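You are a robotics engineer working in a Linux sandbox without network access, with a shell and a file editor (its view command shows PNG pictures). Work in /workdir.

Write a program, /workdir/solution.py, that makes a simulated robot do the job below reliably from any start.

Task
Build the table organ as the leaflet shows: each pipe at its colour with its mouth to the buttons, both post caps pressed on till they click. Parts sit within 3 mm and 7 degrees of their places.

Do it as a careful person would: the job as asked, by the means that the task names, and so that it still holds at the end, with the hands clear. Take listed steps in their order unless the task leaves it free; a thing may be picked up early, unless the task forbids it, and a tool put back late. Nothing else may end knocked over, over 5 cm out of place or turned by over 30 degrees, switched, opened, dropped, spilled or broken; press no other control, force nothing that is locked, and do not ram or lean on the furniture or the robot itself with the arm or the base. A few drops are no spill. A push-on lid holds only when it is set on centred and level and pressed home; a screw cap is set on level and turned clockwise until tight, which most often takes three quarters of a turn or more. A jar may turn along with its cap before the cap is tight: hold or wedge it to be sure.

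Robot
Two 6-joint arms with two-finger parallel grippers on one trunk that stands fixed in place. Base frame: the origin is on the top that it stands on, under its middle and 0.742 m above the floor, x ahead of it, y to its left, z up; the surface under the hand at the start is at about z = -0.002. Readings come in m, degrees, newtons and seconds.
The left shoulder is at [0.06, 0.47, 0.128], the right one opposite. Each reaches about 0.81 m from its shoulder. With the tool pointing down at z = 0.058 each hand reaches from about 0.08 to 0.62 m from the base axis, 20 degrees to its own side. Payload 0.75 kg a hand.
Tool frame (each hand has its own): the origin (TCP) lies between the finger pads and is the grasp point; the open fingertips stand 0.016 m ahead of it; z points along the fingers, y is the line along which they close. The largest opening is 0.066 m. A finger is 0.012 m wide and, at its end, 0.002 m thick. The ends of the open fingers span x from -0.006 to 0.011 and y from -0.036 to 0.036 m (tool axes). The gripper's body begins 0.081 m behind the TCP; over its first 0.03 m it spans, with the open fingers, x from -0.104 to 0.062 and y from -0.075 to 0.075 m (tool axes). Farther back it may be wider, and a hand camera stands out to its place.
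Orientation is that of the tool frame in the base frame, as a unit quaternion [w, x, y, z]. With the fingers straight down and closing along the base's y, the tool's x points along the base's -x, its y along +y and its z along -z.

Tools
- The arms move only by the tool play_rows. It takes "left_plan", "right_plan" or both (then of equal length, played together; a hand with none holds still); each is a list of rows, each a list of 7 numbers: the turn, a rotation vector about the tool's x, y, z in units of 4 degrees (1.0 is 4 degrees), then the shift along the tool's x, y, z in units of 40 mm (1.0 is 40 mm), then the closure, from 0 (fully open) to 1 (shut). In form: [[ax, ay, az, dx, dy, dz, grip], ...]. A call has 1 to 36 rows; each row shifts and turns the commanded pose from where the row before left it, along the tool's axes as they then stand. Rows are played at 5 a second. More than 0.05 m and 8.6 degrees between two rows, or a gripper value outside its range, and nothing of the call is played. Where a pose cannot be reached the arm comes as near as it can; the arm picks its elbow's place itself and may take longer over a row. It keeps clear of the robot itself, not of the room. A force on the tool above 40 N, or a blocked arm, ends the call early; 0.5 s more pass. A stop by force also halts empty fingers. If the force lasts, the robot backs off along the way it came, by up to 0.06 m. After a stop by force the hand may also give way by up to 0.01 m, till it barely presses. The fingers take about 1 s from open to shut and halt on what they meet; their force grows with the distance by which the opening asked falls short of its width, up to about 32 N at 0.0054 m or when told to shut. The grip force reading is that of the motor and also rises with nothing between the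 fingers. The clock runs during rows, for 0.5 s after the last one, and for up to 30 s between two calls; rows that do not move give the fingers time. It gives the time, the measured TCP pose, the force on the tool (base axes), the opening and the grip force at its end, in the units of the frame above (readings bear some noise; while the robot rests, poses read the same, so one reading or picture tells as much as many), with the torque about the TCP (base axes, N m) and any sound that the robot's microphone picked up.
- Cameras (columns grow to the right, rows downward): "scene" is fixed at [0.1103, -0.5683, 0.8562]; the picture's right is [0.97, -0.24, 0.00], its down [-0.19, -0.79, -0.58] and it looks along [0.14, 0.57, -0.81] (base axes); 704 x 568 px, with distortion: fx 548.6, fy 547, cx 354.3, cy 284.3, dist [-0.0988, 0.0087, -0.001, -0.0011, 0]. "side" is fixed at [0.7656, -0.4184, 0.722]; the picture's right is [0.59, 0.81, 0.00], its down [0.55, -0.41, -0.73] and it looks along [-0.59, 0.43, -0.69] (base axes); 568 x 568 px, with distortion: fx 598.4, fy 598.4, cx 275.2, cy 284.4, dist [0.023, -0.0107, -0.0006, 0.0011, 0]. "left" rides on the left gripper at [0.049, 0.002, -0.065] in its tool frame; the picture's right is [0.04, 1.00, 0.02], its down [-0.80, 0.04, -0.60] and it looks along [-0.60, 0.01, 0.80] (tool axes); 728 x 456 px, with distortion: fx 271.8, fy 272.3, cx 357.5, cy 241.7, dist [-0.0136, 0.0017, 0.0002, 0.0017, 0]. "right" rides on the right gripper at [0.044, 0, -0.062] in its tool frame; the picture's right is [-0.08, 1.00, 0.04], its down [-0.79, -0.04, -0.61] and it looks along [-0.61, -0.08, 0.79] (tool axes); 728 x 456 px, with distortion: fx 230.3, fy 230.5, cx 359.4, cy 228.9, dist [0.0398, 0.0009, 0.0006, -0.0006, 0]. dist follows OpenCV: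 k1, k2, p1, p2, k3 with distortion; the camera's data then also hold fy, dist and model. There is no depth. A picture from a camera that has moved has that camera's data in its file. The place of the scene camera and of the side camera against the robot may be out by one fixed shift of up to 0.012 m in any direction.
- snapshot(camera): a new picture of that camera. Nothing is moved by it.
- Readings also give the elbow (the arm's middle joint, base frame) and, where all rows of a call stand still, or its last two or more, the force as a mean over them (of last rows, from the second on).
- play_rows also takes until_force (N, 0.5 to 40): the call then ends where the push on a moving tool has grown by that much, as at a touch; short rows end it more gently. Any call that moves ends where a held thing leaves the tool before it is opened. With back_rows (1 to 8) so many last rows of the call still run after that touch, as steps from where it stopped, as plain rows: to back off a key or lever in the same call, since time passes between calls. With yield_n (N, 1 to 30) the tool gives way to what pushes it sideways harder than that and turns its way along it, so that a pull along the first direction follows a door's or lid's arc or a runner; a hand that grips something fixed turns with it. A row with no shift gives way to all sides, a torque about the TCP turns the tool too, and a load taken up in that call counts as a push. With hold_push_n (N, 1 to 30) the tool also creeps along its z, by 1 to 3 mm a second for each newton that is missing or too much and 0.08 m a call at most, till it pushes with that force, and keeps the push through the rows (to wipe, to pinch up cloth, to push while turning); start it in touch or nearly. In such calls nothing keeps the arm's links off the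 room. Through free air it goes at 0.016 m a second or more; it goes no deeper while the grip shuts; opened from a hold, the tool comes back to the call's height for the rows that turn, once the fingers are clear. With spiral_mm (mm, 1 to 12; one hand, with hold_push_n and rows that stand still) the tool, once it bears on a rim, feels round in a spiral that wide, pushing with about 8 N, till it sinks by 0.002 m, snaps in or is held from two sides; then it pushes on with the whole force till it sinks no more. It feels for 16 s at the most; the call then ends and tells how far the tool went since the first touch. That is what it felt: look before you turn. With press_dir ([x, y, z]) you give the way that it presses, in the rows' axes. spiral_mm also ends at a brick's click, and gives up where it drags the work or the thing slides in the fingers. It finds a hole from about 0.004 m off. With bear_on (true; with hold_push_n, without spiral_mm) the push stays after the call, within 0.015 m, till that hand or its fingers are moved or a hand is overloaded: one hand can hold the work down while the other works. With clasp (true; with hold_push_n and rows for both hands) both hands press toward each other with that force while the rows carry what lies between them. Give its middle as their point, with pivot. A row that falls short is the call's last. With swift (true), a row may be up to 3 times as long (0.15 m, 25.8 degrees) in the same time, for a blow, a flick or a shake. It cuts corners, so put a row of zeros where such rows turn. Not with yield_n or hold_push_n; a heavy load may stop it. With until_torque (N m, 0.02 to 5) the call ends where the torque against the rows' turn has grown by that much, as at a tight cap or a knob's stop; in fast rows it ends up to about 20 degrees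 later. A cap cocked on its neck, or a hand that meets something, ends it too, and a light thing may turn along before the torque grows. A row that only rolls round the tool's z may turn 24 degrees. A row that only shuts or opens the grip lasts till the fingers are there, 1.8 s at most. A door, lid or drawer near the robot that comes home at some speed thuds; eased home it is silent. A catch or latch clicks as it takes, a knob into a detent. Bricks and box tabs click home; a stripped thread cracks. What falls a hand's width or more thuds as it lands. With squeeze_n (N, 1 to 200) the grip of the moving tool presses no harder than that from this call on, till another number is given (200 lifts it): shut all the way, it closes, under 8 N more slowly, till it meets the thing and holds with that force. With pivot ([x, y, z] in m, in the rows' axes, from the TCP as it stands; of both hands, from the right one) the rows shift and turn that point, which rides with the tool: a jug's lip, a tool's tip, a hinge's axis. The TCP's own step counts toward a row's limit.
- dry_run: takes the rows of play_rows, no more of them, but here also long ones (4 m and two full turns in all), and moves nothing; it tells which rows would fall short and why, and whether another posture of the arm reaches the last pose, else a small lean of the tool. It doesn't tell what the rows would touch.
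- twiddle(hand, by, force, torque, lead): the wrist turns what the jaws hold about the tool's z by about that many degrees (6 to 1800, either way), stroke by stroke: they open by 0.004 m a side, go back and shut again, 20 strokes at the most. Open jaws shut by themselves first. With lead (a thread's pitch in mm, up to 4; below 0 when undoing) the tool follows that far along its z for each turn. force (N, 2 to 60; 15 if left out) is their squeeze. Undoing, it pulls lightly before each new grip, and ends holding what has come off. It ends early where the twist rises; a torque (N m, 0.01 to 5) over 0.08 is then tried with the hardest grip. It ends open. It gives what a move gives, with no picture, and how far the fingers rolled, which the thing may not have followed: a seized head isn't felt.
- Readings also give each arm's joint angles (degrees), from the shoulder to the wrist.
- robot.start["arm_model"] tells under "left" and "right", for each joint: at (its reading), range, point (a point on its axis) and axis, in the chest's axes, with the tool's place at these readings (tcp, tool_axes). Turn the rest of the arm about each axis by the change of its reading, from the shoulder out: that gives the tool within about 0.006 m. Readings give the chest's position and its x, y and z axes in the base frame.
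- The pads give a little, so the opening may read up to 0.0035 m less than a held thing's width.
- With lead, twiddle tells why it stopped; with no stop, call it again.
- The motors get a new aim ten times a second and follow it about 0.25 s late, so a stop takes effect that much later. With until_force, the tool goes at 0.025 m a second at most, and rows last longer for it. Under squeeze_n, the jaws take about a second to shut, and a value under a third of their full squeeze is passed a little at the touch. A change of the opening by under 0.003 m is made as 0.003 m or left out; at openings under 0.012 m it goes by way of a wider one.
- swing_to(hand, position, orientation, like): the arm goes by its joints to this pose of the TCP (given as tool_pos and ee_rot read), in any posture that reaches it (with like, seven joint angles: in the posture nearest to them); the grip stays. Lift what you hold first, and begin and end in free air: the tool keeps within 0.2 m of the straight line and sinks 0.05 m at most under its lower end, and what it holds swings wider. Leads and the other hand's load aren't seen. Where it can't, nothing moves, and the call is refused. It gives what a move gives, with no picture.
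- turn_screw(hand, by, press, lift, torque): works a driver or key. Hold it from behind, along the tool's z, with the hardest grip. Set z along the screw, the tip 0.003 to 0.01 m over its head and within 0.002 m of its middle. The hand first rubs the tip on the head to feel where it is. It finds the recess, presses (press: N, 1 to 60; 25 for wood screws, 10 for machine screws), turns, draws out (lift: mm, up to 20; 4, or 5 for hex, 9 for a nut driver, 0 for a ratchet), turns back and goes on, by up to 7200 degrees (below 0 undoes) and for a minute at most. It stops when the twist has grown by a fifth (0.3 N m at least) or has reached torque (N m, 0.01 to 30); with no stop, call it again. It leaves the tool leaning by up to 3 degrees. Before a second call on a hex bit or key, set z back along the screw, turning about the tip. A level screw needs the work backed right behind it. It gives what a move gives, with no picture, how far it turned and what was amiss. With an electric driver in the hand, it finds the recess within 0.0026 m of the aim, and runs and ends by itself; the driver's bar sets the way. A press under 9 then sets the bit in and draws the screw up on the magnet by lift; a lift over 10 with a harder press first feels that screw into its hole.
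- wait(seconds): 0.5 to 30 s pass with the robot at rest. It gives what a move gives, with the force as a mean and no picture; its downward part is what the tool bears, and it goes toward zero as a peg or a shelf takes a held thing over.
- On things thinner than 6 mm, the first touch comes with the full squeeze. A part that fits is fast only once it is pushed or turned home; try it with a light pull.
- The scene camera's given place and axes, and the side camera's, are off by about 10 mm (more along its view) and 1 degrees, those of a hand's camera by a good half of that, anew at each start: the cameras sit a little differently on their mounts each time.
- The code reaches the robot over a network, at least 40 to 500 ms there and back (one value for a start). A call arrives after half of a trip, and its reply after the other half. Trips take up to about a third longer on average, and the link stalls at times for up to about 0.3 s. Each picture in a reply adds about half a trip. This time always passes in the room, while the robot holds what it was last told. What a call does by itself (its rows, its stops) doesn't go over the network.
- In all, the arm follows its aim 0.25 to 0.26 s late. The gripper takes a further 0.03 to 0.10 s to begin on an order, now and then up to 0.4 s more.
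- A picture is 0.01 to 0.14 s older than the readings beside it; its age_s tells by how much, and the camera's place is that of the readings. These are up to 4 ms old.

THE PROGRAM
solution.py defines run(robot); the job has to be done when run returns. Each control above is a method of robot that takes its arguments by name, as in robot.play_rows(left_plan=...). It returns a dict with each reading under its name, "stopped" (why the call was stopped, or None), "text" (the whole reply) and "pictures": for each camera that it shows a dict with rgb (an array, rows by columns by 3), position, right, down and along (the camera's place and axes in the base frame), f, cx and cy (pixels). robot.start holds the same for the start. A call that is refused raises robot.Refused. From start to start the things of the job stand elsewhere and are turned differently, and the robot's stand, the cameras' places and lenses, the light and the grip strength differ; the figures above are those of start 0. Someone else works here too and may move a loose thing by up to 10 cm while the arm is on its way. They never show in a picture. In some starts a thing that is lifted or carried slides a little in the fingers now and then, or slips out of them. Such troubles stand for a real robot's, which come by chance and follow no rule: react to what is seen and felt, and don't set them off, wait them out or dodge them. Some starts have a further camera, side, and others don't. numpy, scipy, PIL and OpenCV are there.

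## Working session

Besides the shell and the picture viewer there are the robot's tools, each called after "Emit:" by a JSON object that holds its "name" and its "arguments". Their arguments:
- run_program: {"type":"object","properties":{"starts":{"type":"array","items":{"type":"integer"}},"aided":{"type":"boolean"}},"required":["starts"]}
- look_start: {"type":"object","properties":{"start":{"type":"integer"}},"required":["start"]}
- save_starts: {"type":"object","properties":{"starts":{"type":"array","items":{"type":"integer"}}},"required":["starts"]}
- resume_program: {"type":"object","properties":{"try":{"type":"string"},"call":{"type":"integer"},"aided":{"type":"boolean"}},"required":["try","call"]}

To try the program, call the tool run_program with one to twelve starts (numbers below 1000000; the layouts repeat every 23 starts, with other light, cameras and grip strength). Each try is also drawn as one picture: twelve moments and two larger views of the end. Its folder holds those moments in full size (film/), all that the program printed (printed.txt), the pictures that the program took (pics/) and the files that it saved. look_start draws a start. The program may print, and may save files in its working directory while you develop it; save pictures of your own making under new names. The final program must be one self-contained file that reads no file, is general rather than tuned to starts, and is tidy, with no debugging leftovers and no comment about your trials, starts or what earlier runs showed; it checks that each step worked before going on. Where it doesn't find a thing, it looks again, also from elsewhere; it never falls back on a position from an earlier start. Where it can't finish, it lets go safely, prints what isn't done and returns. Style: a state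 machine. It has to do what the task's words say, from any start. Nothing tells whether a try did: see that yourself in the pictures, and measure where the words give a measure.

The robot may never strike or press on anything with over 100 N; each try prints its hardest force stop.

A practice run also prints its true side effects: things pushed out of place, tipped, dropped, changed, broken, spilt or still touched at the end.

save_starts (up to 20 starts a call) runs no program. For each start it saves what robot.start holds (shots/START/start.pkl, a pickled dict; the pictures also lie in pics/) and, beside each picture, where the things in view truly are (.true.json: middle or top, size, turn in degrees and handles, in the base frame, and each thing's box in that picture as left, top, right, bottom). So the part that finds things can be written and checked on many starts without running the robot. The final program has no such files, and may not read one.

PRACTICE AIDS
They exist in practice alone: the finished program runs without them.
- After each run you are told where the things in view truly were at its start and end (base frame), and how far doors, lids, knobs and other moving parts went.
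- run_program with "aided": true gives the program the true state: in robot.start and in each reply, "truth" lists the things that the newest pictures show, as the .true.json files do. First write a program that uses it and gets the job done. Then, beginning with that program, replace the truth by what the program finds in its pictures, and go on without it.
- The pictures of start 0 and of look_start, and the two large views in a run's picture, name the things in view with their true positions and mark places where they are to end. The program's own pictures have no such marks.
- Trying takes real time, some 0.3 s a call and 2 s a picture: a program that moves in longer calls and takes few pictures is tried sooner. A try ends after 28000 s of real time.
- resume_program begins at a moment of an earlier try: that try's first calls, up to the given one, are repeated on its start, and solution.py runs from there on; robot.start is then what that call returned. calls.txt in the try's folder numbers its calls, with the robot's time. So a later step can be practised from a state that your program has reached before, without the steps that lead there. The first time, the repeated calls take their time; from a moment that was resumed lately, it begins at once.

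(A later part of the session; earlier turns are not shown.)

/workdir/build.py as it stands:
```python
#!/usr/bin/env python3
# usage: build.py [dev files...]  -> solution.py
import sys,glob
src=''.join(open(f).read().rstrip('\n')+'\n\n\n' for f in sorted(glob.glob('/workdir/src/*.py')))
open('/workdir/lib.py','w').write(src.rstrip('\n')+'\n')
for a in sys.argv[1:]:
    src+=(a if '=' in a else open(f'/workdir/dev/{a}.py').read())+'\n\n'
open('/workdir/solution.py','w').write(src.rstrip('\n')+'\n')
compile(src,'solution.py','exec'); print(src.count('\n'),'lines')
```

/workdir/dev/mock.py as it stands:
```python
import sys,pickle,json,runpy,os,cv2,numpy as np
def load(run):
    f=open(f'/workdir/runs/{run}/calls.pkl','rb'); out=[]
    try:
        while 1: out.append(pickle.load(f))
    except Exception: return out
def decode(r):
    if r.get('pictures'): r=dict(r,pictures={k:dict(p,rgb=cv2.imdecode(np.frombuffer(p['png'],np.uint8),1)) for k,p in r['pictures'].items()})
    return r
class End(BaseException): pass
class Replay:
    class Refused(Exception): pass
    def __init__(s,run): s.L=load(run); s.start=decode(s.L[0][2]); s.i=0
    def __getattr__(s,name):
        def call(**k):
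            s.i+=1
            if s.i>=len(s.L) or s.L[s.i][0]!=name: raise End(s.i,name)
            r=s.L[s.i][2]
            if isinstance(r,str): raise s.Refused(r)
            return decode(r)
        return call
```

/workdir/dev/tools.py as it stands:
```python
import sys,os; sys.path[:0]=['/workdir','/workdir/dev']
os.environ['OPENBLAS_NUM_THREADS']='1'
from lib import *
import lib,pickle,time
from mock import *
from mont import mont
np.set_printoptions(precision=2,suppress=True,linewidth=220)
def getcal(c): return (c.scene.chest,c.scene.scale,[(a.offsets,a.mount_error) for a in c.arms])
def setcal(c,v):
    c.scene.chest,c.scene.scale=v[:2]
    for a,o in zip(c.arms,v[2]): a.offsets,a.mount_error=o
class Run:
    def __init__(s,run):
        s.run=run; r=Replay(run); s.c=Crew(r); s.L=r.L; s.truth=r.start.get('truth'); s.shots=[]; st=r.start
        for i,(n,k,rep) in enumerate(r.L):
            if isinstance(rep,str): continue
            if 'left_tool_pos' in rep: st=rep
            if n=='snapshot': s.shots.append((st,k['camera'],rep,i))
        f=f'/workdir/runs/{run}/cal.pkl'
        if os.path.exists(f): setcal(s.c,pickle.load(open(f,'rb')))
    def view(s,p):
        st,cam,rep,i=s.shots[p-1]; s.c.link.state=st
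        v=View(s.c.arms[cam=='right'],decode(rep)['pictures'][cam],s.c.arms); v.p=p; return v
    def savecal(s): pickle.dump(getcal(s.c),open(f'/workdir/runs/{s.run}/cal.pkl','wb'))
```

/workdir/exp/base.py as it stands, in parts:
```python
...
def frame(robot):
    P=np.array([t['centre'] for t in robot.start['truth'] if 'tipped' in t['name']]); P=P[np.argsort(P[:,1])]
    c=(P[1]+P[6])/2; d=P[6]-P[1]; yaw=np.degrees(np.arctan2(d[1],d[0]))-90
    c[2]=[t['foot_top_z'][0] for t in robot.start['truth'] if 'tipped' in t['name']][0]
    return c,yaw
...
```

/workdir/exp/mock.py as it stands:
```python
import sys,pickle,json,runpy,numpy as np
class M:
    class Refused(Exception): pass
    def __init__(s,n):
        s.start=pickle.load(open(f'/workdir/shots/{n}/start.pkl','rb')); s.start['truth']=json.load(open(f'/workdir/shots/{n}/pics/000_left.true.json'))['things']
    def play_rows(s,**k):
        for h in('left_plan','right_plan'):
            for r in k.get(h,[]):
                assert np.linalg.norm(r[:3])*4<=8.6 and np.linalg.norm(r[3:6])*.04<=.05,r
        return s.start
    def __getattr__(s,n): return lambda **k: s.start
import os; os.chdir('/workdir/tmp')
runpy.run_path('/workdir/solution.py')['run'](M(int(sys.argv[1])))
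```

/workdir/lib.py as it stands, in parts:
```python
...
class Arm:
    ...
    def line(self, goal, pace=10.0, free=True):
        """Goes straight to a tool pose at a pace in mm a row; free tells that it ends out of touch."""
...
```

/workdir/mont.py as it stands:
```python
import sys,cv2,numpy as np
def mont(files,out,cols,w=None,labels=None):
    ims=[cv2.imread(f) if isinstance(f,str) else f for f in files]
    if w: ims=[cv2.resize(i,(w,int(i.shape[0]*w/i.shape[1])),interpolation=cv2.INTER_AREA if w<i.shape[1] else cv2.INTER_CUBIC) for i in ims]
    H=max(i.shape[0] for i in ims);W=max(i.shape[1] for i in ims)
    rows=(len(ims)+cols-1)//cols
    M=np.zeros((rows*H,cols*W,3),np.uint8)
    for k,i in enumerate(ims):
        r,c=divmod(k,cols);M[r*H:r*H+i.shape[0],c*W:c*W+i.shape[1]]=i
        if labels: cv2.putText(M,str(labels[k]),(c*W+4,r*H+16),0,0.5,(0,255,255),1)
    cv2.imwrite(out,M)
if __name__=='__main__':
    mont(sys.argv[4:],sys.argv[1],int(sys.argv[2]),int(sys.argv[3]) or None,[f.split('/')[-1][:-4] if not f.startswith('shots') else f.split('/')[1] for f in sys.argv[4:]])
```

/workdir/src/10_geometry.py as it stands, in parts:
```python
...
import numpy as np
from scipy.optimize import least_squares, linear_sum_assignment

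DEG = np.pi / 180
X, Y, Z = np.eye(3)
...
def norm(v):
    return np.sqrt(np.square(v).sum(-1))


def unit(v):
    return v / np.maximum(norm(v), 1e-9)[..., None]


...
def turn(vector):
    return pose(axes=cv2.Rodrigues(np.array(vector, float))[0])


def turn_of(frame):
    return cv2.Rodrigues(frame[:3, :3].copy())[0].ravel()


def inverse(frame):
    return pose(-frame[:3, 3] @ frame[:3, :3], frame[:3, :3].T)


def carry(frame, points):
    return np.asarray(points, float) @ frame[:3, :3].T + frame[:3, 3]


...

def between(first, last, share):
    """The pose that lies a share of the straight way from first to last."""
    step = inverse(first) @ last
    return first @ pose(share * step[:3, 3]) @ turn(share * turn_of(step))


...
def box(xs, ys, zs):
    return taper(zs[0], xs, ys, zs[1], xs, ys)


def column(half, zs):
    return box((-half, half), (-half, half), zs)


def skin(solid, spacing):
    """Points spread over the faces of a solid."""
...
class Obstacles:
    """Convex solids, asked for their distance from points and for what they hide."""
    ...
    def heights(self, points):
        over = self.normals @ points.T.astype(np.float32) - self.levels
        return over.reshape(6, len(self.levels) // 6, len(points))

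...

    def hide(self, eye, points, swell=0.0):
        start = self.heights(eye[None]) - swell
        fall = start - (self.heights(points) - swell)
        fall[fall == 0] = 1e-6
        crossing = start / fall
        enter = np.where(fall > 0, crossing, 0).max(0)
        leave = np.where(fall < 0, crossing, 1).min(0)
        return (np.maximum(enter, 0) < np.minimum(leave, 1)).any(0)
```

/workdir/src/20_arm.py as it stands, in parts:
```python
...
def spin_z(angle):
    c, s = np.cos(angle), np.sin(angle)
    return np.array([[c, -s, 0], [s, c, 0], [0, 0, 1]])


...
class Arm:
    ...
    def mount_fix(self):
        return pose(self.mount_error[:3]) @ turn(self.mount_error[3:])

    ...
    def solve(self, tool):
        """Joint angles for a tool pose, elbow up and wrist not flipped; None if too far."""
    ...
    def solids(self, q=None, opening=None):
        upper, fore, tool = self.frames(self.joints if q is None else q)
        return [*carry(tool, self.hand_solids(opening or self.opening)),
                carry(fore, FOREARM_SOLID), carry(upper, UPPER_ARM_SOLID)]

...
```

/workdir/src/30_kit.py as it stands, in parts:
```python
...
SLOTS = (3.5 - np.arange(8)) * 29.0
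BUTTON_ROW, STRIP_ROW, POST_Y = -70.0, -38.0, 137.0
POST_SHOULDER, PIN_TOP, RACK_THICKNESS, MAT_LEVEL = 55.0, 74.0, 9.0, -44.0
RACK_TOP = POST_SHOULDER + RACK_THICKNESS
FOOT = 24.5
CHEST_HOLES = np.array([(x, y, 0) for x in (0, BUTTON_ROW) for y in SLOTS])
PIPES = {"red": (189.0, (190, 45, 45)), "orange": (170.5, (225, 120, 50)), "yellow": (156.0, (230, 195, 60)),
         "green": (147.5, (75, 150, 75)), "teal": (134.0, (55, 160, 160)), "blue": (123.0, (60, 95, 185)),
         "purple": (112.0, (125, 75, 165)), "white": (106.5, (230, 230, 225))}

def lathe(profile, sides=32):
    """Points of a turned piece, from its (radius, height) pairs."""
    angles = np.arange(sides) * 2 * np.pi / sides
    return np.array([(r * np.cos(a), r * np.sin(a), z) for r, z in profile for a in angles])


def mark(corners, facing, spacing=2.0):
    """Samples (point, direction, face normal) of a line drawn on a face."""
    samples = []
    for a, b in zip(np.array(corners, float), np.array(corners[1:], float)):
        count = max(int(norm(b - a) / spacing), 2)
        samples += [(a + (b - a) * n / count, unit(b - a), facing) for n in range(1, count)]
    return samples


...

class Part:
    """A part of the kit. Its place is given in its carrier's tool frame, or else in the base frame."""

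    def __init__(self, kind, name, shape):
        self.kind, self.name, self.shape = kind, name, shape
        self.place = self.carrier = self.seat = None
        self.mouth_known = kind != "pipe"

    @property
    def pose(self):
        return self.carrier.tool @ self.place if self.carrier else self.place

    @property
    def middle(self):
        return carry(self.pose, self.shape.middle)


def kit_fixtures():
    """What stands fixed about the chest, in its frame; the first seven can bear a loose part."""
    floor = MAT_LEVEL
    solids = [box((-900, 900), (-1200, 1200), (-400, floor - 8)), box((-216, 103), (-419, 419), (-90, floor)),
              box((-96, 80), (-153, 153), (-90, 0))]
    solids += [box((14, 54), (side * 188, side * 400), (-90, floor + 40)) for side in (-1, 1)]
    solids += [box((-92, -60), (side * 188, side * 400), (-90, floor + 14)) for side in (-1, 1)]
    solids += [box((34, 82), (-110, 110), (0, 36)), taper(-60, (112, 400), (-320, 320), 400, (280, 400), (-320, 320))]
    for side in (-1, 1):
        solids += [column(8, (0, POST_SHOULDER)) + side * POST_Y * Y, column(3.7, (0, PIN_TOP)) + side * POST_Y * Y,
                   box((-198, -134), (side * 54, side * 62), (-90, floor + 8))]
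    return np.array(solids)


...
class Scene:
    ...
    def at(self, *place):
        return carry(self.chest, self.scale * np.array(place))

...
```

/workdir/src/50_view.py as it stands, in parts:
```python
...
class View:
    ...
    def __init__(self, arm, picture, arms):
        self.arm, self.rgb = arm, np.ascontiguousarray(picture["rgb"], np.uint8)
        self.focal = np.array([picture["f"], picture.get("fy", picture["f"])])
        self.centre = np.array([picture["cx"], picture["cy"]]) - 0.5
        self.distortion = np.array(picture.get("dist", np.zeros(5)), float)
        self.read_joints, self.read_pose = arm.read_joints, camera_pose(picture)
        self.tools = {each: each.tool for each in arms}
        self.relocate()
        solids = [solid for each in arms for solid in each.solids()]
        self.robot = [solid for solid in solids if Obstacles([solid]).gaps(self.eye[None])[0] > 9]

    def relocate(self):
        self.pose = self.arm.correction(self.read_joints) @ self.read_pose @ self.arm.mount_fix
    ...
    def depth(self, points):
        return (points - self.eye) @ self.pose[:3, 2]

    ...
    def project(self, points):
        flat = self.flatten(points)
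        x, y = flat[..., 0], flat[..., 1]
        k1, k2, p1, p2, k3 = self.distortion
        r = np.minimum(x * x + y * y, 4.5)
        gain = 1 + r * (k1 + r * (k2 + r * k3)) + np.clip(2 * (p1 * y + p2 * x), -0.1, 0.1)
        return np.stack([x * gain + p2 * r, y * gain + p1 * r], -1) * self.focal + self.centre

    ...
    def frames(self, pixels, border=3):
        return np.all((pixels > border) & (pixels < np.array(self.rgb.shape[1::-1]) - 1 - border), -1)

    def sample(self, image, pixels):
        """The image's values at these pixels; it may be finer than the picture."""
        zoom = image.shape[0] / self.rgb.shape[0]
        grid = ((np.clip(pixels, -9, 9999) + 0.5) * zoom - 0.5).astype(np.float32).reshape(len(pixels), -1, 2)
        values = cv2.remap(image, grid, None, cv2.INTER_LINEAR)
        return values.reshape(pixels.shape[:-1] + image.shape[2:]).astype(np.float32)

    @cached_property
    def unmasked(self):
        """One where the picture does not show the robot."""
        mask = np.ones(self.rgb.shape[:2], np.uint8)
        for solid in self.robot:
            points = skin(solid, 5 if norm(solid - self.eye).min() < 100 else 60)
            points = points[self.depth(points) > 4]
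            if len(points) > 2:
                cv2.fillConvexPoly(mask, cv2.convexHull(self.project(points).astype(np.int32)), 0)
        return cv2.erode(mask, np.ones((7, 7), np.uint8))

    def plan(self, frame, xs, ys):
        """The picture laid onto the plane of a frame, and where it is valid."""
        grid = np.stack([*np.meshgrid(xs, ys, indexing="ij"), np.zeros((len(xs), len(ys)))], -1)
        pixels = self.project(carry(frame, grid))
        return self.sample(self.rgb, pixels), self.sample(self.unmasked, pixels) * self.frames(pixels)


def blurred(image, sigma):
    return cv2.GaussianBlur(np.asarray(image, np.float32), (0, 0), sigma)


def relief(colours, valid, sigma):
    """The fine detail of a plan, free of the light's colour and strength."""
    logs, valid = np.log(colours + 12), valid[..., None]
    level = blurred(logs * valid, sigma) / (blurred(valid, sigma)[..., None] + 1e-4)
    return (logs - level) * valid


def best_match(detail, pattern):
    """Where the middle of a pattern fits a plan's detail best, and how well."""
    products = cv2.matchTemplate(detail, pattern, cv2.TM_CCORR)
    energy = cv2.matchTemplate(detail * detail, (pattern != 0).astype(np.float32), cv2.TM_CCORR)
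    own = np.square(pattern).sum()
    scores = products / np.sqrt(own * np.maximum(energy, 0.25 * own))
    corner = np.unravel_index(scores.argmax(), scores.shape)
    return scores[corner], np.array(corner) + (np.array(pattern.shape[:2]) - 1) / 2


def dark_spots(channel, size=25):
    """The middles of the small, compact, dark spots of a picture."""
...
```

View /workdir/tmp/m.png

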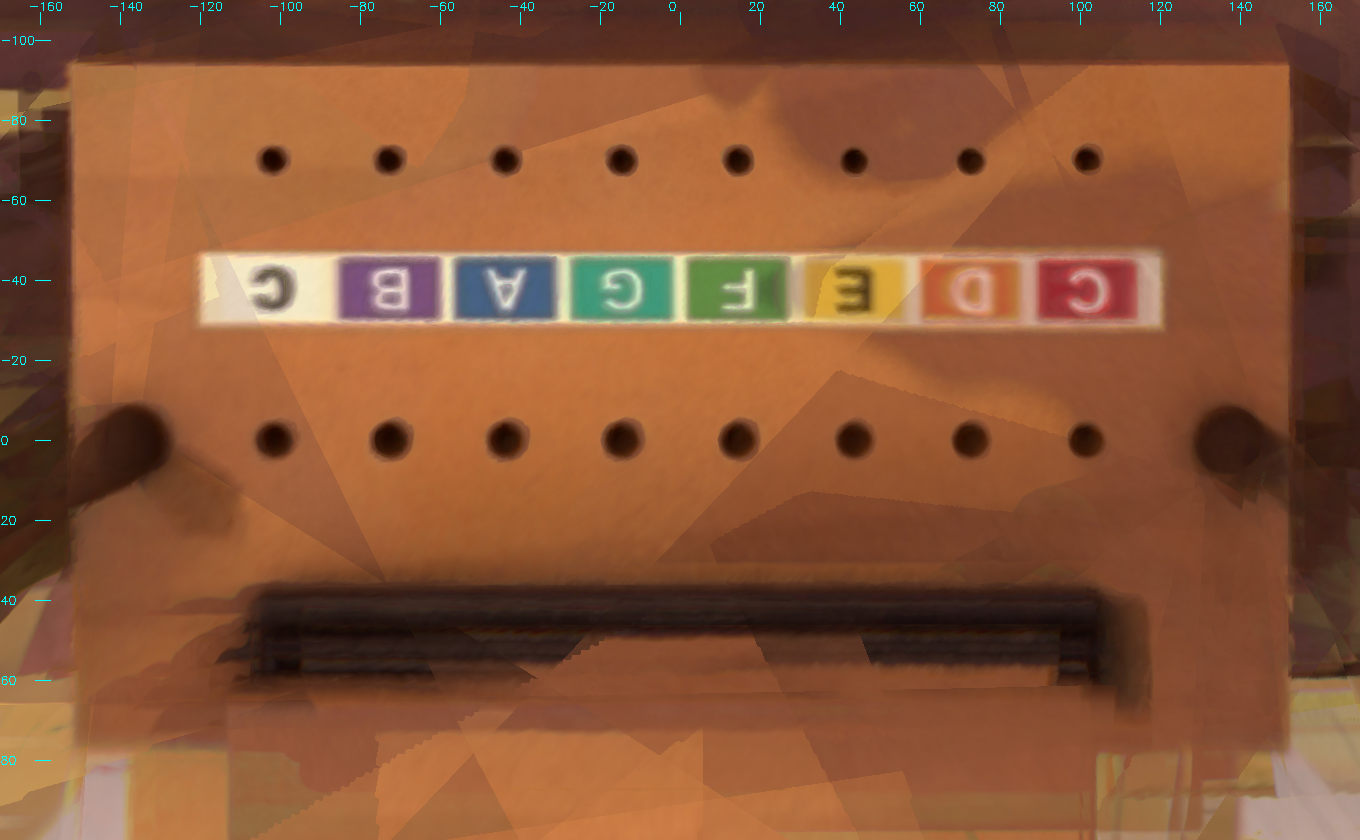

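```bash
cd /workdir; python3 - <<'E'
import re
s=open('src/10_geometry.py').read()
s=s.replace("from scipy.optimize import least_squares, linear_sum_assignment\n","from scipy.optimize import least_squares, linear_sum_assignment\nfrom scipy.spatial import ConvexHull\n")
a=s.index("    def hide(self")
s=s[:a]+'''    def hide(self, eye, points, swell=0.0):
        return pierced(self.heights(eye[None]) - swell, self.heights(points) - swell).any(0)


def pierced(start, end):
    """Whether lines pass through a convex solid, by the heights of their ends over its faces."""
    fall = start - end
    fall[fall == 0] = 1e-6
    crossing = start / fall
    enter = np.where(fall > 0, crossing, 0).max(0)
    leave = np.where(fall < 0, crossing, 1).min(0)
    return np.maximum(enter, 0) < np.minimum(leave, 1)
'''
s=s.replace('''def between(first''','''def twist(vector):
    return pose(vector[:3]) @ turn(vector[3:])


def twist_of(frame):
    return np.r_[frame[:3, 3], turn_of(frame)]


def between(first''')
open('src/10_geometry.py','w').write(s)
s=open('src/20_arm.py').read()
s=s.replace("return pose(self.mount_error[:3]) @ turn(self.mount_error[3:])","return twist(self.mount_error)")
open('src/20_arm.py','w').write(s)
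s=open('src/30_kit.py').read()
a,b=s.index("def mark("),s.index("class Part:")
s=s[:a]+'''def edge(a, b, facing, other_facing):
    """Samples (point, direction, normals of the two faces) of a straight edge."""
    count = int(max(norm(b - a) ** 0.7, 1))
    return [(a + (b - a) * (n + 1) / (count + 1), unit(b - a), facing, other_facing) for n in range(count)]


def edges_of(hull):
    samples = []
    for n, neighbours in enumerate(hull.neighbors):
        for corner, other in enumerate(neighbours):
            facings = hull.equations[[n, other], :3]
            if other > n and facings[0] @ facings[1] < 0.9999:
                samples += edge(*hull.points[np.delete(hull.simplices[n], corner)], *facings)
    return samples


def mark(corners, facing):
    """Samples of a line drawn on a face."""
    corners = np.array(corners, float)
    return [sample for a, b in zip(corners, corners[1:]) for sample in edge(a, b, facing, facing)]


def square_mark(middle, half_u, half_v, facing):
    signs = ((-1, -1), (1, -1), (1, 1), (-1, 1), (-1, -1))
    return mark([np.array(middle) + a * half_u + b * half_v for a, b in signs], facing)


def round_mark(middle, radius, facing=Z):
    ring = lathe([(radius * 1.02, 0)], 16) + middle
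    return mark([*ring, ring[0]], facing)


class Shape:
    """How a thing looks (convex pieces and marks on its faces) and which room it takes."""

    def __init__(self, scale, pieces, marks, solids, width):
        hulls = [ConvexHull(piece) for piece in pieces]
        samples = np.array(marks + [sample for hull in hulls for sample in edges_of(hull)])
        self.points, self.ways, self.facings = scale * samples[:, 0], samples[:, 1], samples[:, 2:]
        bend = self.facings.prod(1).sum(1)
        self.sharp = (bend < 0.3) | (bend > 0.99999)
        self.faces = np.unique(hulls[0].equations.round(5), axis=0) * (1, 1, 1, scale)
        self.corners = scale * np.vstack(pieces)
        self.solids = scale * np.array(solids)
        self.skin = np.vstack([skin(solid, 12) for solid in self.solids])
        self.width = scale * width
        self.length = self.solids[..., 2].max()
        self.middle = Z * self.length / 2

    def edges(self, frame, eye):
        """Points on the edges that show from the eye, and the edges' directions there."""
        eye = carry(inverse(frame), eye)
        fronts = (np.einsum("nfx,nx->nf", self.facings, unit(eye - self.points)) > 0.12 * self.sharp[:, None]).sum(1)
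        shown = np.flatnonzero((fronts == 1) | (fronts == 2) & self.sharp)
        start, end = (self.faces[:, :3] @ points.T + self.faces[:, 3:] + 0.3
                      for points in (eye[None], self.points[shown]))
        shown = shown[~pierced(start, end)]
        return carry(frame, self.points[shown]), self.ways[shown] @ frame[:3, :3].T


def chest_shape(scale):
    body, marks = box((-93.9, 77), (-152.3, 152.3), (MAT_LEVEL, 0)), []
    for y in SLOTS:
        marks += round_mark((0, y, 0), 4.5) + round_mark((BUTTON_ROW, y, 0), 3.25)
    for y in (*(SLOTS - 12.85), *(SLOTS + 12.85), -120, 120):
        marks += mark([(STRIP_ROW - 7, y, 0), (STRIP_ROW + 7, y, 0)], Z)
    posts = [lathe(profile) + side * POST_Y * Y for side in (-1, 1)
             for profile in ([(8, 0), (8, POST_SHOULDER)], [(3.75, POST_SHOULDER), (3.75, PIN_TOP - 1), (2.75, PIN_TOP)])]
    return Shape(scale, [body, *posts], marks, [body], 171)


def rack_shape(scale):
    plate, marks = box((-22, 22), (-150, 150), (0, RACK_THICKNESS)), []
    for y in SLOTS:
        marks += square_mark((0, y, RACK_THICKNESS), 10.4 * X, 10.4 * Y, Z)
    for y in (-POST_Y, POST_Y):
        marks += round_mark((0, y, RACK_THICKNESS), 4.25)
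    return Shape(scale, [plate], marks, [plate], 44)


def pipe_shape(scale, length):
    body = column(10, (FOOT, length))
    marks = square_mark(length * Z, 6.8 * X, 6.8 * Y, Z)
    marks += square_mark((-10, 0, MOUTH), 6.7 * Y, 2.3 * Z, -X)
    marks += square_mark((-10, 0, MOUTH - 6.2), 8 * Y, 2.85 * Z, -X)
    for facing in (X, Y, -X, -Y):
        middle, along = 10 * facing + (length - BAND) * Z, 10 * np.cross(Z, facing)
        marks += mark([middle - along, middle + along], facing)
    foot = [lathe([(2.5, 0), (3.85, 1.5), (3.85, FOOT)]), lathe([(2, 2.6), (6.3, FOOT)])]
    return Shape(scale, [body, *foot], marks, [body, column(4.5, (0, FOOT))], 20)


def cap_shape(scale):
    dome = lathe([(8.6, 0), (8.6, 14.5), (7.0, 19), (4.0, 22.3)])
    return Shape(scale, [dome], round_mark((0, 0, 0), 4, -Z), [column(8, (0, 22.3))], 17.2)


def button_shape(scale):
    pieces = [lathe([(9, 24), (9, 36), (7.5, 37.7), (3, 38)]), lathe([(2, 0), (2.9, 1), (2.9, 25)])]
    return Shape(scale, pieces, [], [column(8.5, (24, 38)), column(2.9, (0, 24))], 18)


'''+s[b:]
s=s.replace("FOOT = 24.5\n","FOOT, MOUTH, BAND = 24.5, 44.2, 12.0\n")
open('src/30_kit.py','w').write(s)
s=open('src/50_view.py').read()
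s=s.replace('''    def plan(self''','''    @cached_property
    def slopes(self):
        """The colours, and their change to the right and downward."""
        image = blurred(self.rgb, 0.7) + 18
        return image, cv2.Sobel(image, -1, 1, 0, scale=1 / 8), cv2.Sobel(image, -1, 0, 1, scale=1 / 8)

    @cached_property
    def grain(self):
        """How strong an edge has to be to stand out."""
        image, right, _ = self.slopes
        return 0.02 + 2 * np.median(norm(right / image)[self.unmasked > 0])

    @cached_property
    def edge_distances(self):
        """For each of twelve directions, the distance to the next such edge in quarter pixels."""
        image, right, down = self.slopes
        slope = np.sqrt(np.square((right + 1j * down) / blurred(image, 2)).sum(-1)) * (100 / self.grain)
        edges = cv2.Canny(slope.real.astype(np.int16), slope.imag.astype(np.int16), 80, 150, L2gradient=True)
        angles = 2 * np.angle(slope)
        bare = [(edges == 0) | (np.cos(angles - n * np.pi / 6) < 0.75) for n in range(12)]
        return np.array([np.minimum(4 * cv2.distanceTransform(mask.astype(np.uint8), cv2.DIST_L2, 3), 255)
                         for mask in bare], np.uint8)

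    def edge_offsets(self, pixels, normals, reach):
        """How far along its normal the edge lies from each pixel; nan where there is none."""
        steps = np.arange(-reach - 1, reach + 1.1, 0.5)
        lines = pixels[:, None] + steps[:, None] * normals[:, None]
        image, right, down = (self.sample(layer, lines) for layer in self.slopes)
        strengths = norm((right * normals[:, None, :1] + down * normals[:, None, 1:]) / image.mean(1, keepdims=True))
        middle, before, after = strengths[:, 2:-2], strengths[:, :-4], strengths[:, 4:]
        peaks = (middle >= np.maximum(strengths[:, 1:-3], strengths[:, 3:-1])) & (middle > 0.7 * self.grain)
        best = np.arange(len(pixels)), (peaks * np.sqrt(middle) / (1 + (1.5 * steps[2:-2] / reach) ** 2)).argmax(1)
        fine = np.clip((after - before) / np.maximum(4 * middle - 2 * before - 2 * after, 1e-6), -0.5, 0.5)
        return np.where(peaks, steps[2:-2] + fine, np.nan)[best]

    def shows(self, points, screens):
        """Which points are in the picture and hidden by neither the screens nor the robot."""
        return (self.frames(self.project(points), 5) & (self.depth(points) > 15)
                & ~screens.hide(self.eye, points, -0.6) & ~self.limbs.hide(self.eye, points, 1.0))

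    def plan(self''')
s=s.replace('''[0] > 9]
''','''[0] > 9]
        self.limbs = Obstacles(self.robot)
''')
open('src/50_view.py','w').write(s)
E
cat > src/60_fit.py <<'E'
# ---------------------------------------------------------------- fitting shapes to pictures

class Fit:
    """Fits a shape to the edges in some views.

    The guess may be off by a twist in the pivot frame with the given six spreads.
    """

    def __init__(self, shape, guess, pivot, spreads, views, screens):
        self.shape, self.guess, self.pivot, self.spreads = shape, guess, pivot, np.array(spreads, float)
        self.views, self.screens = views, screens
        self.change, self.support, self.count, self.doubt = np.zeros(6), 0.0, 0, self.spreads

    @property
    def motion(self):
        return self.pivot @ twist(self.change * self.spreads) @ inverse(self.pivot)

    @property
    def pose(self):
        return self.motion @ self.guess

    def outlines(self):
        """For each view: the edge pixels, their normals, and their motion as the pose changes."""
        centre, axes = carry(self.motion, self.pivot[:3, 3]), self.pivot[:3, :3].T[:, None]
        for view in self.views:
            points, ways = self.shape.edges(self.pose, view.eye)
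            shown = view.shows(points, self.screens)
            if shown.sum() > 5:
                points, pixels = points[shown], view.project(points[shown])
                along = unit(view.project(points + 0.01 * ways[shown]) - pixels)
                motions = np.concatenate([axes + 0 * points, np.cross(axes, points - centre)])
                shifts = view.project(points + 1e-3 * motions * self.spreads[:, None, None]) - pixels
                yield view, pixels, along[:, ::-1] * (1, -1), 1e3 * shifts

    def search(self, rng, rounds=5, trials=500):
        """Finds the pose roughly, by ever narrower random trials."""
        scatter = np.eye(6)
        for _ in range(rounds):
            steps = rng.normal(size=(trials, 6)).astype(np.float32) @ np.linalg.cholesky(scatter).T.astype(np.float32)
            steps[0], fits = 0, []
            for view, pixels, normals, shifts in self.outlines():
                some = rng.permutation(len(pixels))[:110]
                moves = np.tensordot(steps, shifts[:, some].astype(np.float32), 1)
                across = np.abs((moves[:50] * normals[some]).sum(-1)).mean()
                cells = (pixels[some] + 0.5 + moves).astype(int)
                directions = np.round(np.arctan2(normals[some, 1], normals[some, 0]) * 12 / np.pi).astype(int) % 12
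                index = np.ravel_multi_index((directions, cells[..., 1], cells[..., 0]), view.edge_distances.shape, "clip")
                fits.append((1 / (1 + (np.arange(256) / (4 + 1.2 * across)) ** 2))[view.edge_distances.ravel()[index]])
            if not fits:
                break
            scores = np.hstack(fits).mean(1) - 0.004 * np.square(self.change + steps).sum(1)
            best = steps[np.argsort(-scores)[:trials // 25]]
            self.change = self.change + best[0]
            scatter = 0.1 * scatter + 0.45 * (best - best[0]).T @ (best - best[0]) / len(best)
        return self

    def refine(self, reaches=(3, 2, 1.5, 1.5)):
        """Settles the pose on the nearest edges; support is the share of the outline that they bear out."""
        for reach in reaches:
            found = [((shifts * normals).sum(-1).T, view.edge_offsets(pixels, normals, reach))
                     for view, pixels, normals, shifts in self.outlines()]
            if not found:
                self.support, self.count = 0.0, 0
                return self
            terms, offsets = (np.concatenate(each) for each in zip(*found))
            self.count, seen, step = len(offsets), np.isfinite(offsets), np.zeros(6)
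            terms, offsets = terms[seen], offsets[seen]
            for width in np.geomspace(0.6 * reach, 0.3 * reach, 4):
                weights = 2 / (1 + ((offsets - terms @ step) / width) ** 2) ** 1.5
                firmness = terms.T * weights @ terms + np.eye(6)
                step = np.linalg.solve(firmness, terms.T * weights @ offsets - self.change)
            self.change = self.change + step
            self.support = np.exp(-((offsets - terms @ step) / 0.9) ** 2).sum() / self.count
            self.doubt = np.sqrt(np.diag(np.linalg.inv(firmness))) * self.spreads
        return self
E
cat >> dev/tools.py <<'E'
def draw(view,items,screens,half=None,size=360,centre=None):
    P=[]
    for shape,f in items:
        p,_=shape.edges(f,view.eye); P.append(view.project(p[view.shows(p,screens)]))
    A=np.vstack(P)
    if centre is None: centre=(A.min(0)+A.max(0))/2 if len(A) else np.array([364,228])
    if half is None: half=np.ptp(A,axis=0).max()/2+12 if len(A) else 300
    z=size/(2*half); M=np.array([[z,0,size/2-z*centre[0]],[0,z,size/2-z*centre[1]]])
    I=cv2.warpAffine(np.ascontiguousarray(view.rgb[...,::-1]),M,(size,size),flags=cv2.INTER_CUBIC); I=(255*(I/255.)**.75).astype(np.uint8)
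    for k,p in enumerate(P):
        for q in p*z+M[:,2]: cv2.circle(I,tuple((q*8).round().astype(int)),6,[(0,255,0),(255,255,0),(255,0,255)][k%3],-1,cv2.LINE_AA,3)
    return I
def truthparts(r):
    sc=r.c.scene; out=[]
    for t in r.truth:
        n=t['name'].split()[0]; kind='pipe' if n in PIPES else 'rack' if 'rack' in t['name'] else 'button'
        p=Part(kind,n,pipe_shape(sc.scale,PIPES[n][0]) if kind=='pipe' else getattr(lib,kind+'_shape')(sc.scale))
        p.place=pose(1e3*np.array(t['centre']),spin_z((t['yaw']+90)*DEG))@pose(-p.shape.middle); p.tilt=t['tilt']; out.append(p)
    return out
E
python3 build.py; cat > tmp/t8.py <<'E'
from tools import *
r=Run('011_start15'); sc=r.c.scene; rng=np.random.default_rng(0)
t=time.time(); ch=chest_shape(sc.scale); sc.parts=truthparts(r); print(time.time()-t,len(ch.points))
S=Obstacles(sc.solids()); ims=[]
for p in (9,10,12,14,24,27):
    v=r.view(p); t=time.time(); f=Fit(ch,sc.chest,v.pose,[1.2]*3+[.4*DEG]*3,[v],S).refine(); t1=time.time()-t
    g=Fit(ch,sc.chest,v.pose,[1.2]*3+[.4*DEG]*3,[v],S).search(rng).refine()
    print(p,f.change,round(f.support,2),f.count,g.change,round(t1,2),round(time.time()-t-t1,2))
    ims.append(draw(v,[(ch,f.pose)],S,size=480,half=110,centre=v.project(sc.at(-10,[110,-110][p%2],20))))
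mont(ims,'tmp/m.png',3)
E
./py tmp/t8.py
```

```text
1138 lines
0.2510871887207031 2636
9 [ 0.6   0.13 -0.16 -0.   -0.38  0.03] 0.82 479 [ 0.59  0.13 -0.17 -0.01 -0.37  0.03] 0.04 0.1
10 [-0.25  0.77  0.18  0.61  0.41 -0.15] 0.81 415 [-0.24  0.76  0.17  0.6   0.4  -0.15] 0.03 0.09
12 [-0.45  0.26  0.   -0.08  0.64  0.26] 0.81 483 [-0.46  0.25  0.01 -0.09  0.65  0.26] 0.03 0.09
14 [ 0.07 -0.29 -0.4  -0.85  0.14 -0.03] 0.81 378 [ 0.06 -0.3  -0.4  -0.86  0.14 -0.03] 0.03 0.09
24 [ 0.82 -0.34 -0.08 -0.69 -0.59  0.12] 0.8 370 [ 0.83 -0.34 -0.08 -0.69 -0.59  0.12] 0.03 0.09
27 [-0.3  -0.47 -0.26 -0.89  0.41  0.17] 0.81 360 [-0.3  -0.47 -0.26 -0.89  0.41  0.17] 0.03 0.09
```

View /workdir/tmp/m.png

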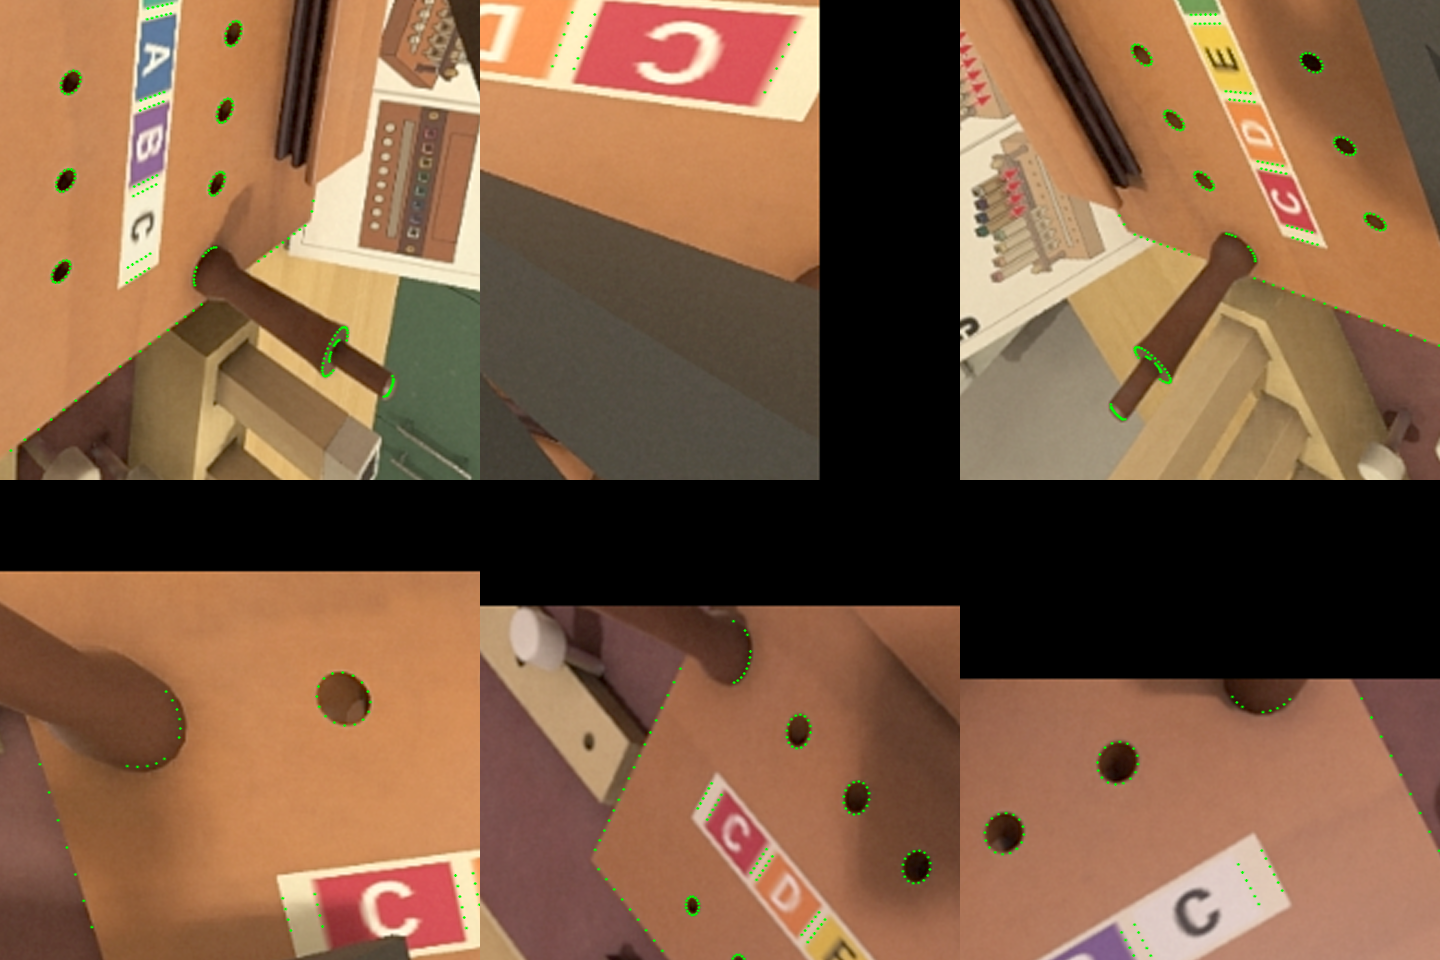

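```bash
cd /workdir; cat >> dev/tools.py <<'E'
def sideview(v,frame,half,zs,s,ppm=8):
    """picture laid on the plane through the frame's z axis that faces the camera"""
    e=carry(inverse(frame),v.eye); a=unit(np.cross(Z,e)); us=np.arange(-half,half+1e-6,1/ppm); ws=np.arange(zs[1],zs[0]-1e-6,-1/ppm)
    P=carry(frame,s*(ws[:,None,None]*Z+us[None,:,None]*a)); I=cv2.remap(np.ascontiguousarray(v.rgb[...,::-1]),v.project(P).astype(np.float32),None,cv2.INTER_CUBIC); I=(255*(I/255.)**.7).astype(np.uint8)
    for z in range(int(zs[0])//5*5,int(zs[1]),5): y=int((zs[1]-z)*ppm); cv2.line(I,(0,y),(8,y),(0,255,255)); cv2.putText(I,str(z),(9,y+4),0,.35,(0,255,255))
    for u in range(-int(half)//5*5,int(half)+1,5): x=int((u+half)*ppm); cv2.line(I,(x,0),(x,8),(0,255,255))
    cv2.putText(I,'el%d d%d'%(np.arcsin(unit(e-Z*np.mean(zs))[2])/DEG,norm(e-Z*np.mean(zs))),(30,24),0,.45,(0,255,255)); return I
E
cat > tmp/t9.py <<'E'
from tools import *
ims=[]
for n in (15,8):
  r=Run(f'011_start{n}'); sc=r.c.scene; ch=chest_shape(sc.scale); S=Obstacles(sc.solids()); C=[]
  for p in range(3,43):
    v=r.view(p)
    for s in (-1,1):
        P=np.array([sc.at(0,s*137,z) for z in (0,40,76)])
        if v.frames(v.project(P)).all() and not v.limbs.hide(v.eye,P).any(): C.append((norm(v.eye-P[2])/np.cos(np.arcsin(unit(v.eye-P[2])[2]))**2,p,s,v))
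  for _,p,s,v in sorted(C,key=lambda c:c[0])[:3]:
    f=Fit(ch,sc.chest,v.pose,[1.2]*3+[.4*DEG]*3,[v],S).refine(); ims.append(sideview(v,f.pose@pose(s*137*sc.scale*Y),15,(-10,85),sc.scale))
mont(ims,'tmp/m.png',6)
E
./py tmp/t9.py
```

```text
(no output)
```

View /workdir/tmp/m.png

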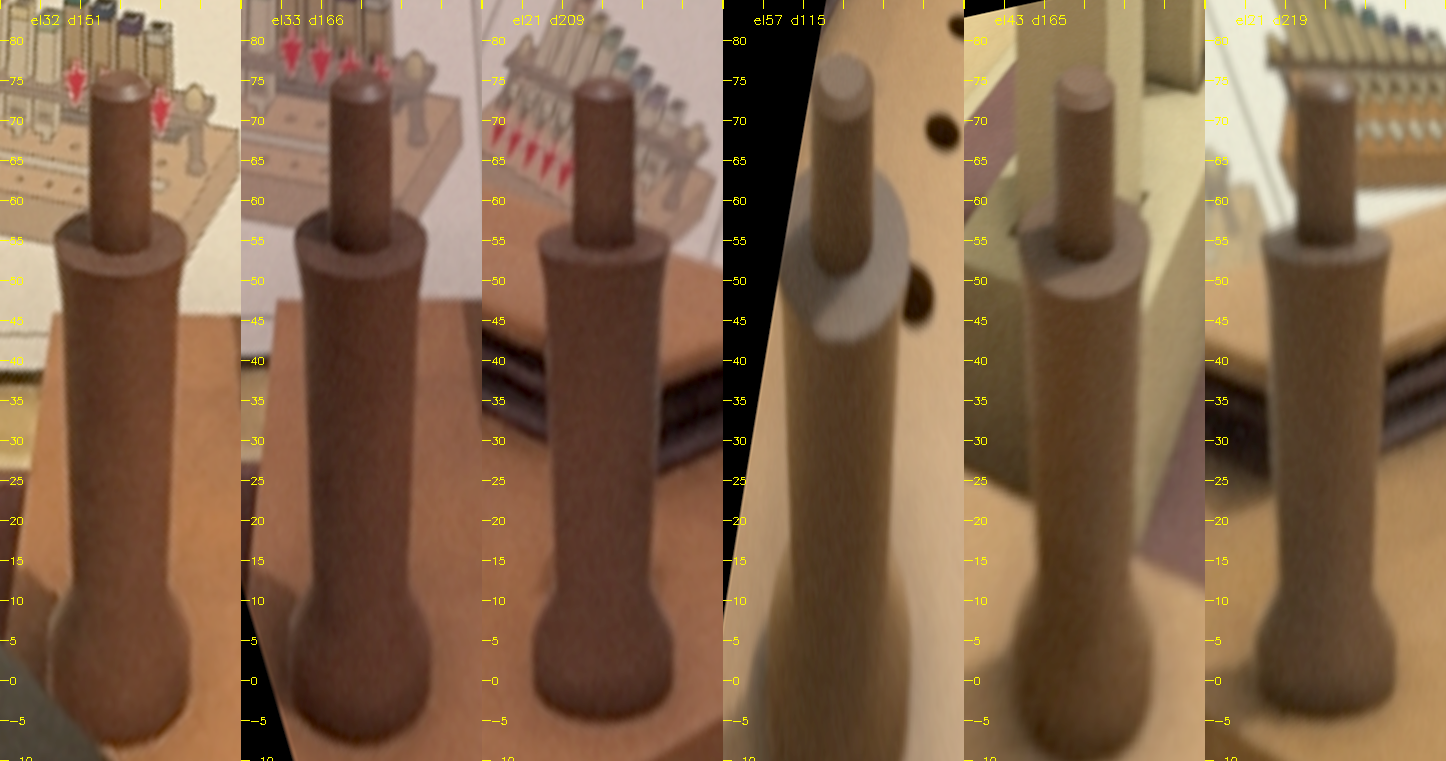

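```bash
cd /workdir; python3 - <<'E'
s=open('src/30_kit.py').read()
a,b=s.index("def lathe("),s.index("def edge(")
s=s[:a]+'''def lathe(profile, sides=32):
    """The rings of corners of a turned piece, from its (radius, height) pairs."""
    angles = np.arange(sides) * 2 * np.pi / sides
    return np.array([[(r * np.cos(a), r * np.sin(a), z) for a in angles] for r, z in profile])


def block(half_x, half_y, bottom, top):
    rings = lathe([(0, bottom), (2 ** 0.5, bottom), (2 ** 0.5, top), (0, top)], 4)
    return rings @ spin_z(np.pi / 4) * (half_x, half_y, 1)


'''+s[b:]
a,b=s.index("def edges_of("),s.index("def mark(")
s=s[:a]+'''def edges_of(rings):
    ahead, samples = np.roll(rings, -1, 1), []
    facings = unit(np.cross(ahead[1:] - rings[:-1], rings[1:] - ahead[:-1]))
    for m, n in np.ndindex(facings.shape[:2]):
        for end, other in ((rings[m + 1, n], facings[m, n - 1]), (ahead[m, n], facings[max(m - 1, 0), n])):
            if facings[m, n] @ other < 0.9999:
                samples += edge(rings[m, n], end, facings[m, n], other)
    return samples


'''+s[b:]
s=s.replace("lathe([(radius * 1.02, 0)], 16) + middle","lathe([(radius * 1.02, 0)], 16)[0] + middle")
s=s.replace('''        hulls = [ConvexHull(piece) for piece in pieces]
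        samples = np.array(marks + [sample for hull in hulls for sample in edges_of(hull)])
''','''        samples = np.array(marks + [sample for piece in pieces for sample in edges_of(piece)])
''').replace("np.unique(hulls[0].equations","np.unique(ConvexHull(np.vstack(pieces[0])).equations").replace("scale * np.vstack(pieces)\n","scale * np.vstack([np.vstack(piece) for piece in pieces])\n")
s=s.replace('(convex pieces and marks on its faces) and which room it takes."""','(pieces, of which the first is convex, and marks) and which room it takes."""')
a,b=s.index("    posts = [lathe"),s.index("def rack_shape")
s=s[:a]+'''    post = lathe([(8.7, 0), (8.7, 4), (5.9, 11), (7.15, 48), (8.1, POST_SHOULDER), (3.8, POST_SHOULDER),
                  (3.8, PIN_TOP - 1), (2.8, PIN_TOP), (0, PIN_TOP)])
    return Shape(scale, [body, post + POST_Y * Y, post - POST_Y * Y], marks, [body], 171)


'''+s[b:]
s=s.replace("body, marks = box((-93.9, 77), (-152.3, 152.3), (MAT_LEVEL, 0)), []","body, marks = block(85.5, 152.3, MAT_LEVEL, 0) - 8.4 * X, []")
s=s.replace("plate, marks = box((-22, 22), (-150, 150), (0, RACK_THICKNESS)), []","plate, marks = block(22, 150, 0, RACK_THICKNESS), []")
s=s.replace("marks, [body], 171)","marks, kit_fixtures()[2:3], 171)").replace("marks, [plate], 44)","marks, [box((-22, 22), (-150, 150), (0, RACK_THICKNESS))], 44)")
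s=s.replace("    body = column(10, (FOOT, length))\n","")
a,b=s.index("    foot = [lathe"),s.index("class Part:")
s=s[:a]+'''    foot = lathe([(0, 0), (2.5, 0), (3.85, 1.5), (3.85, 12.2), (6.3, FOOT)])
    solids = [column(10, (FOOT, length)), column(4.5, (0, FOOT))]
    return Shape(scale, [block(10, 10, FOOT, length), foot], marks, solids, 20)


def cap_shape(scale):
    dome = lathe([(0, 0), (8.6, 0), (8.6, 14.5), (7.0, 19), (4.0, 22.3), (0, 22.3)])
    return Shape(scale, [dome], round_mark((0, 0, 0), 4, -Z), [column(8, (0, 22.3))], 17.2)


def button_shape(scale):
    head = lathe([(0, 24), (9, 24), (9, 36), (7.5, 37.7), (0, 38)])
    stem = lathe([(0, 0), (2, 0), (2.9, 1), (2.9, 24)])
    return Shape(scale, [head, stem], [], [column(8.5, (24, 38)), column(2.9, (0, 24))], 18)


'''+s[b:]
s=s.replace("55.0, 74.0, 9.0","55.0, 74.7, 9.0").replace("column(8, (0, POST_SHOULDER)) + side * POST_Y * Y, column(3.7, (0, PIN_TOP))","column(4.5, (0, POST_SHOULDER)) + side * POST_Y * Y, column(3, (0, PIN_TOP))")
s=s.replace("box((-96, 80), (-153, 153), (-90, 0))","box((-94, 77), (-152.4, 152.4), (-90, 0))")
open('src/30_kit.py','w').write(s)
E
python3 build.py; cat > tmp/t10.py <<'E'
from tools import *
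r=Run('011_start'+sys.argv[1]); sc=r.c.scene; rng=np.random.default_rng(0); sc.parts=truthparts(r); V=[r.view(p) for p in range(29,len(r.shots)+1)]; ims=[]
for p in sc.parts:
    S=Obstacles(sc.solids([p])); P=carry(p.pose,p.shape.skin)
    vs=sorted([v for v in V if v.shows(P,S).mean()>.5],key=lambda v:norm(v.eye-p.middle))[:3]
    t=time.time(); f=Fit(p.shape,pose(rng.normal(size=3)*3)@p.pose,pose(p.middle),[4,4,4]+[3*DEG]*3,vs,S).search(rng).refine()
    e=inverse(pose(p.middle))@f.pose@inverse(p.pose)@pose(p.middle)
    print(p.name,p.tilt,[v.p for v in vs],e[:3,3],turn_of(e)/DEG,round(f.support,2),f.count,'at',carry(inverse(sc.chest),f.pose[:3,3])/sc.scale,round(time.time()-t,2))
    if vs: ims.append(draw(vs[0],[(p.shape,f.pose)],S,size=300))
mont(ims[:15],'tmp/m.png',5)
E
./py tmp/t10.py 9
```

```text
1143 lines
pipe 0 [36, 29, 30] [-2.49  0.66 -0.04] [-0.17 -0.75  0.86] 0.72 1272 at [-168.33   15.93  -35.95] 0.3
red 0 [39, 40, 41] [-6.8   5.    0.02] [1.13 0.21 1.09] 0.64 406 at [ 30.1  213.42 -44.48] 0.29
organ 0 [42, 39, 38] [-5.49  3.03  0.77] [-1.55 -4.45  0.41] 0.76 142 at [-18.31 249.39 -43.28] 0.21
orange 0 [35, 32, 33] [ 0.42  3.69 -1.87] [ 0.12 -0.12  1.17] 0.69 252 at [  33.01 -264.48  -46.62] 0.31
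organ 0 [38, 37, 40] [-5.91  2.5   0.81] [-1.5  -2.33  0.42] 0.57 103 at [-76.62 264.34 -43.29] 0.11
yellow 0 [42, 39, 38] [-8.8   4.31  1.54] [0.1  0.33 0.86] 0.62 378 at [ 29.56 320.55 -43.11] 0.04
organ 0 [42, 37, 39] [-8.69  3.52  1.87] [-1.51  1.9   0.68] 0.6 161 at [-43.08 351.5  -42.19] 0.03
green 0 [42, 39, 41] [-9.1   4.14  2.61] [ 0.17 -0.38  1.12] 0.66 372 at [ 31.03 375.76 -41.92] 0.04
organ 0 [42, 41, 37] [-9.06  6.06  4.18] [ 4.58 -1.02  0.34] 0.58 188 at [ 82.19 453.41 -48.08] 0.03
teal 0 [35, 32, 34] [ 0.74  3.39 -1.16] [ 0.34 -0.25  0.44] 0.68 324 at [  32.64 -318.84  -45.37] 0.13
organ 0 [35, 32, 31] [-0.47  2.81 -0.  ] [ 0.42 -0.13 -0.11] 0.72 159 at [ -23.91 -232.23  -44.15] 0.11
blue 0 [32, 33, 30] [-0.48  4.01 -1.09] [ 1.08 -0.61  0.88] 0.66 368 at [  33.41 -207.86  -44.99] 0.03
organ 0 [30, 31, 32] [-0.36  2.41 -0.08] [ 3.36 -1.56  0.21] 0.75 102 at [-101.04 -264.94  -44.2 ] 0.02
purple 0 [32, 34, 33] [ 0.6   2.36 -0.29] [-1.1   0.48 -0.12] 0.67 349 at [  30.85 -376.67  -44.92] 0.03
organ 0 [30, 31, 32] [0.48 2.09 1.45] [ 0.34 -2.93  0.26] 0.76 108 at [ -53.73 -329.6   -42.62] 0.02
white 0 [42, 39, 38] [-5.37  3.71  0.53] [ 0.11 -2.09  0.75] 0.67 347 at [ 34.71 265.57 -43.38] 0.03
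```

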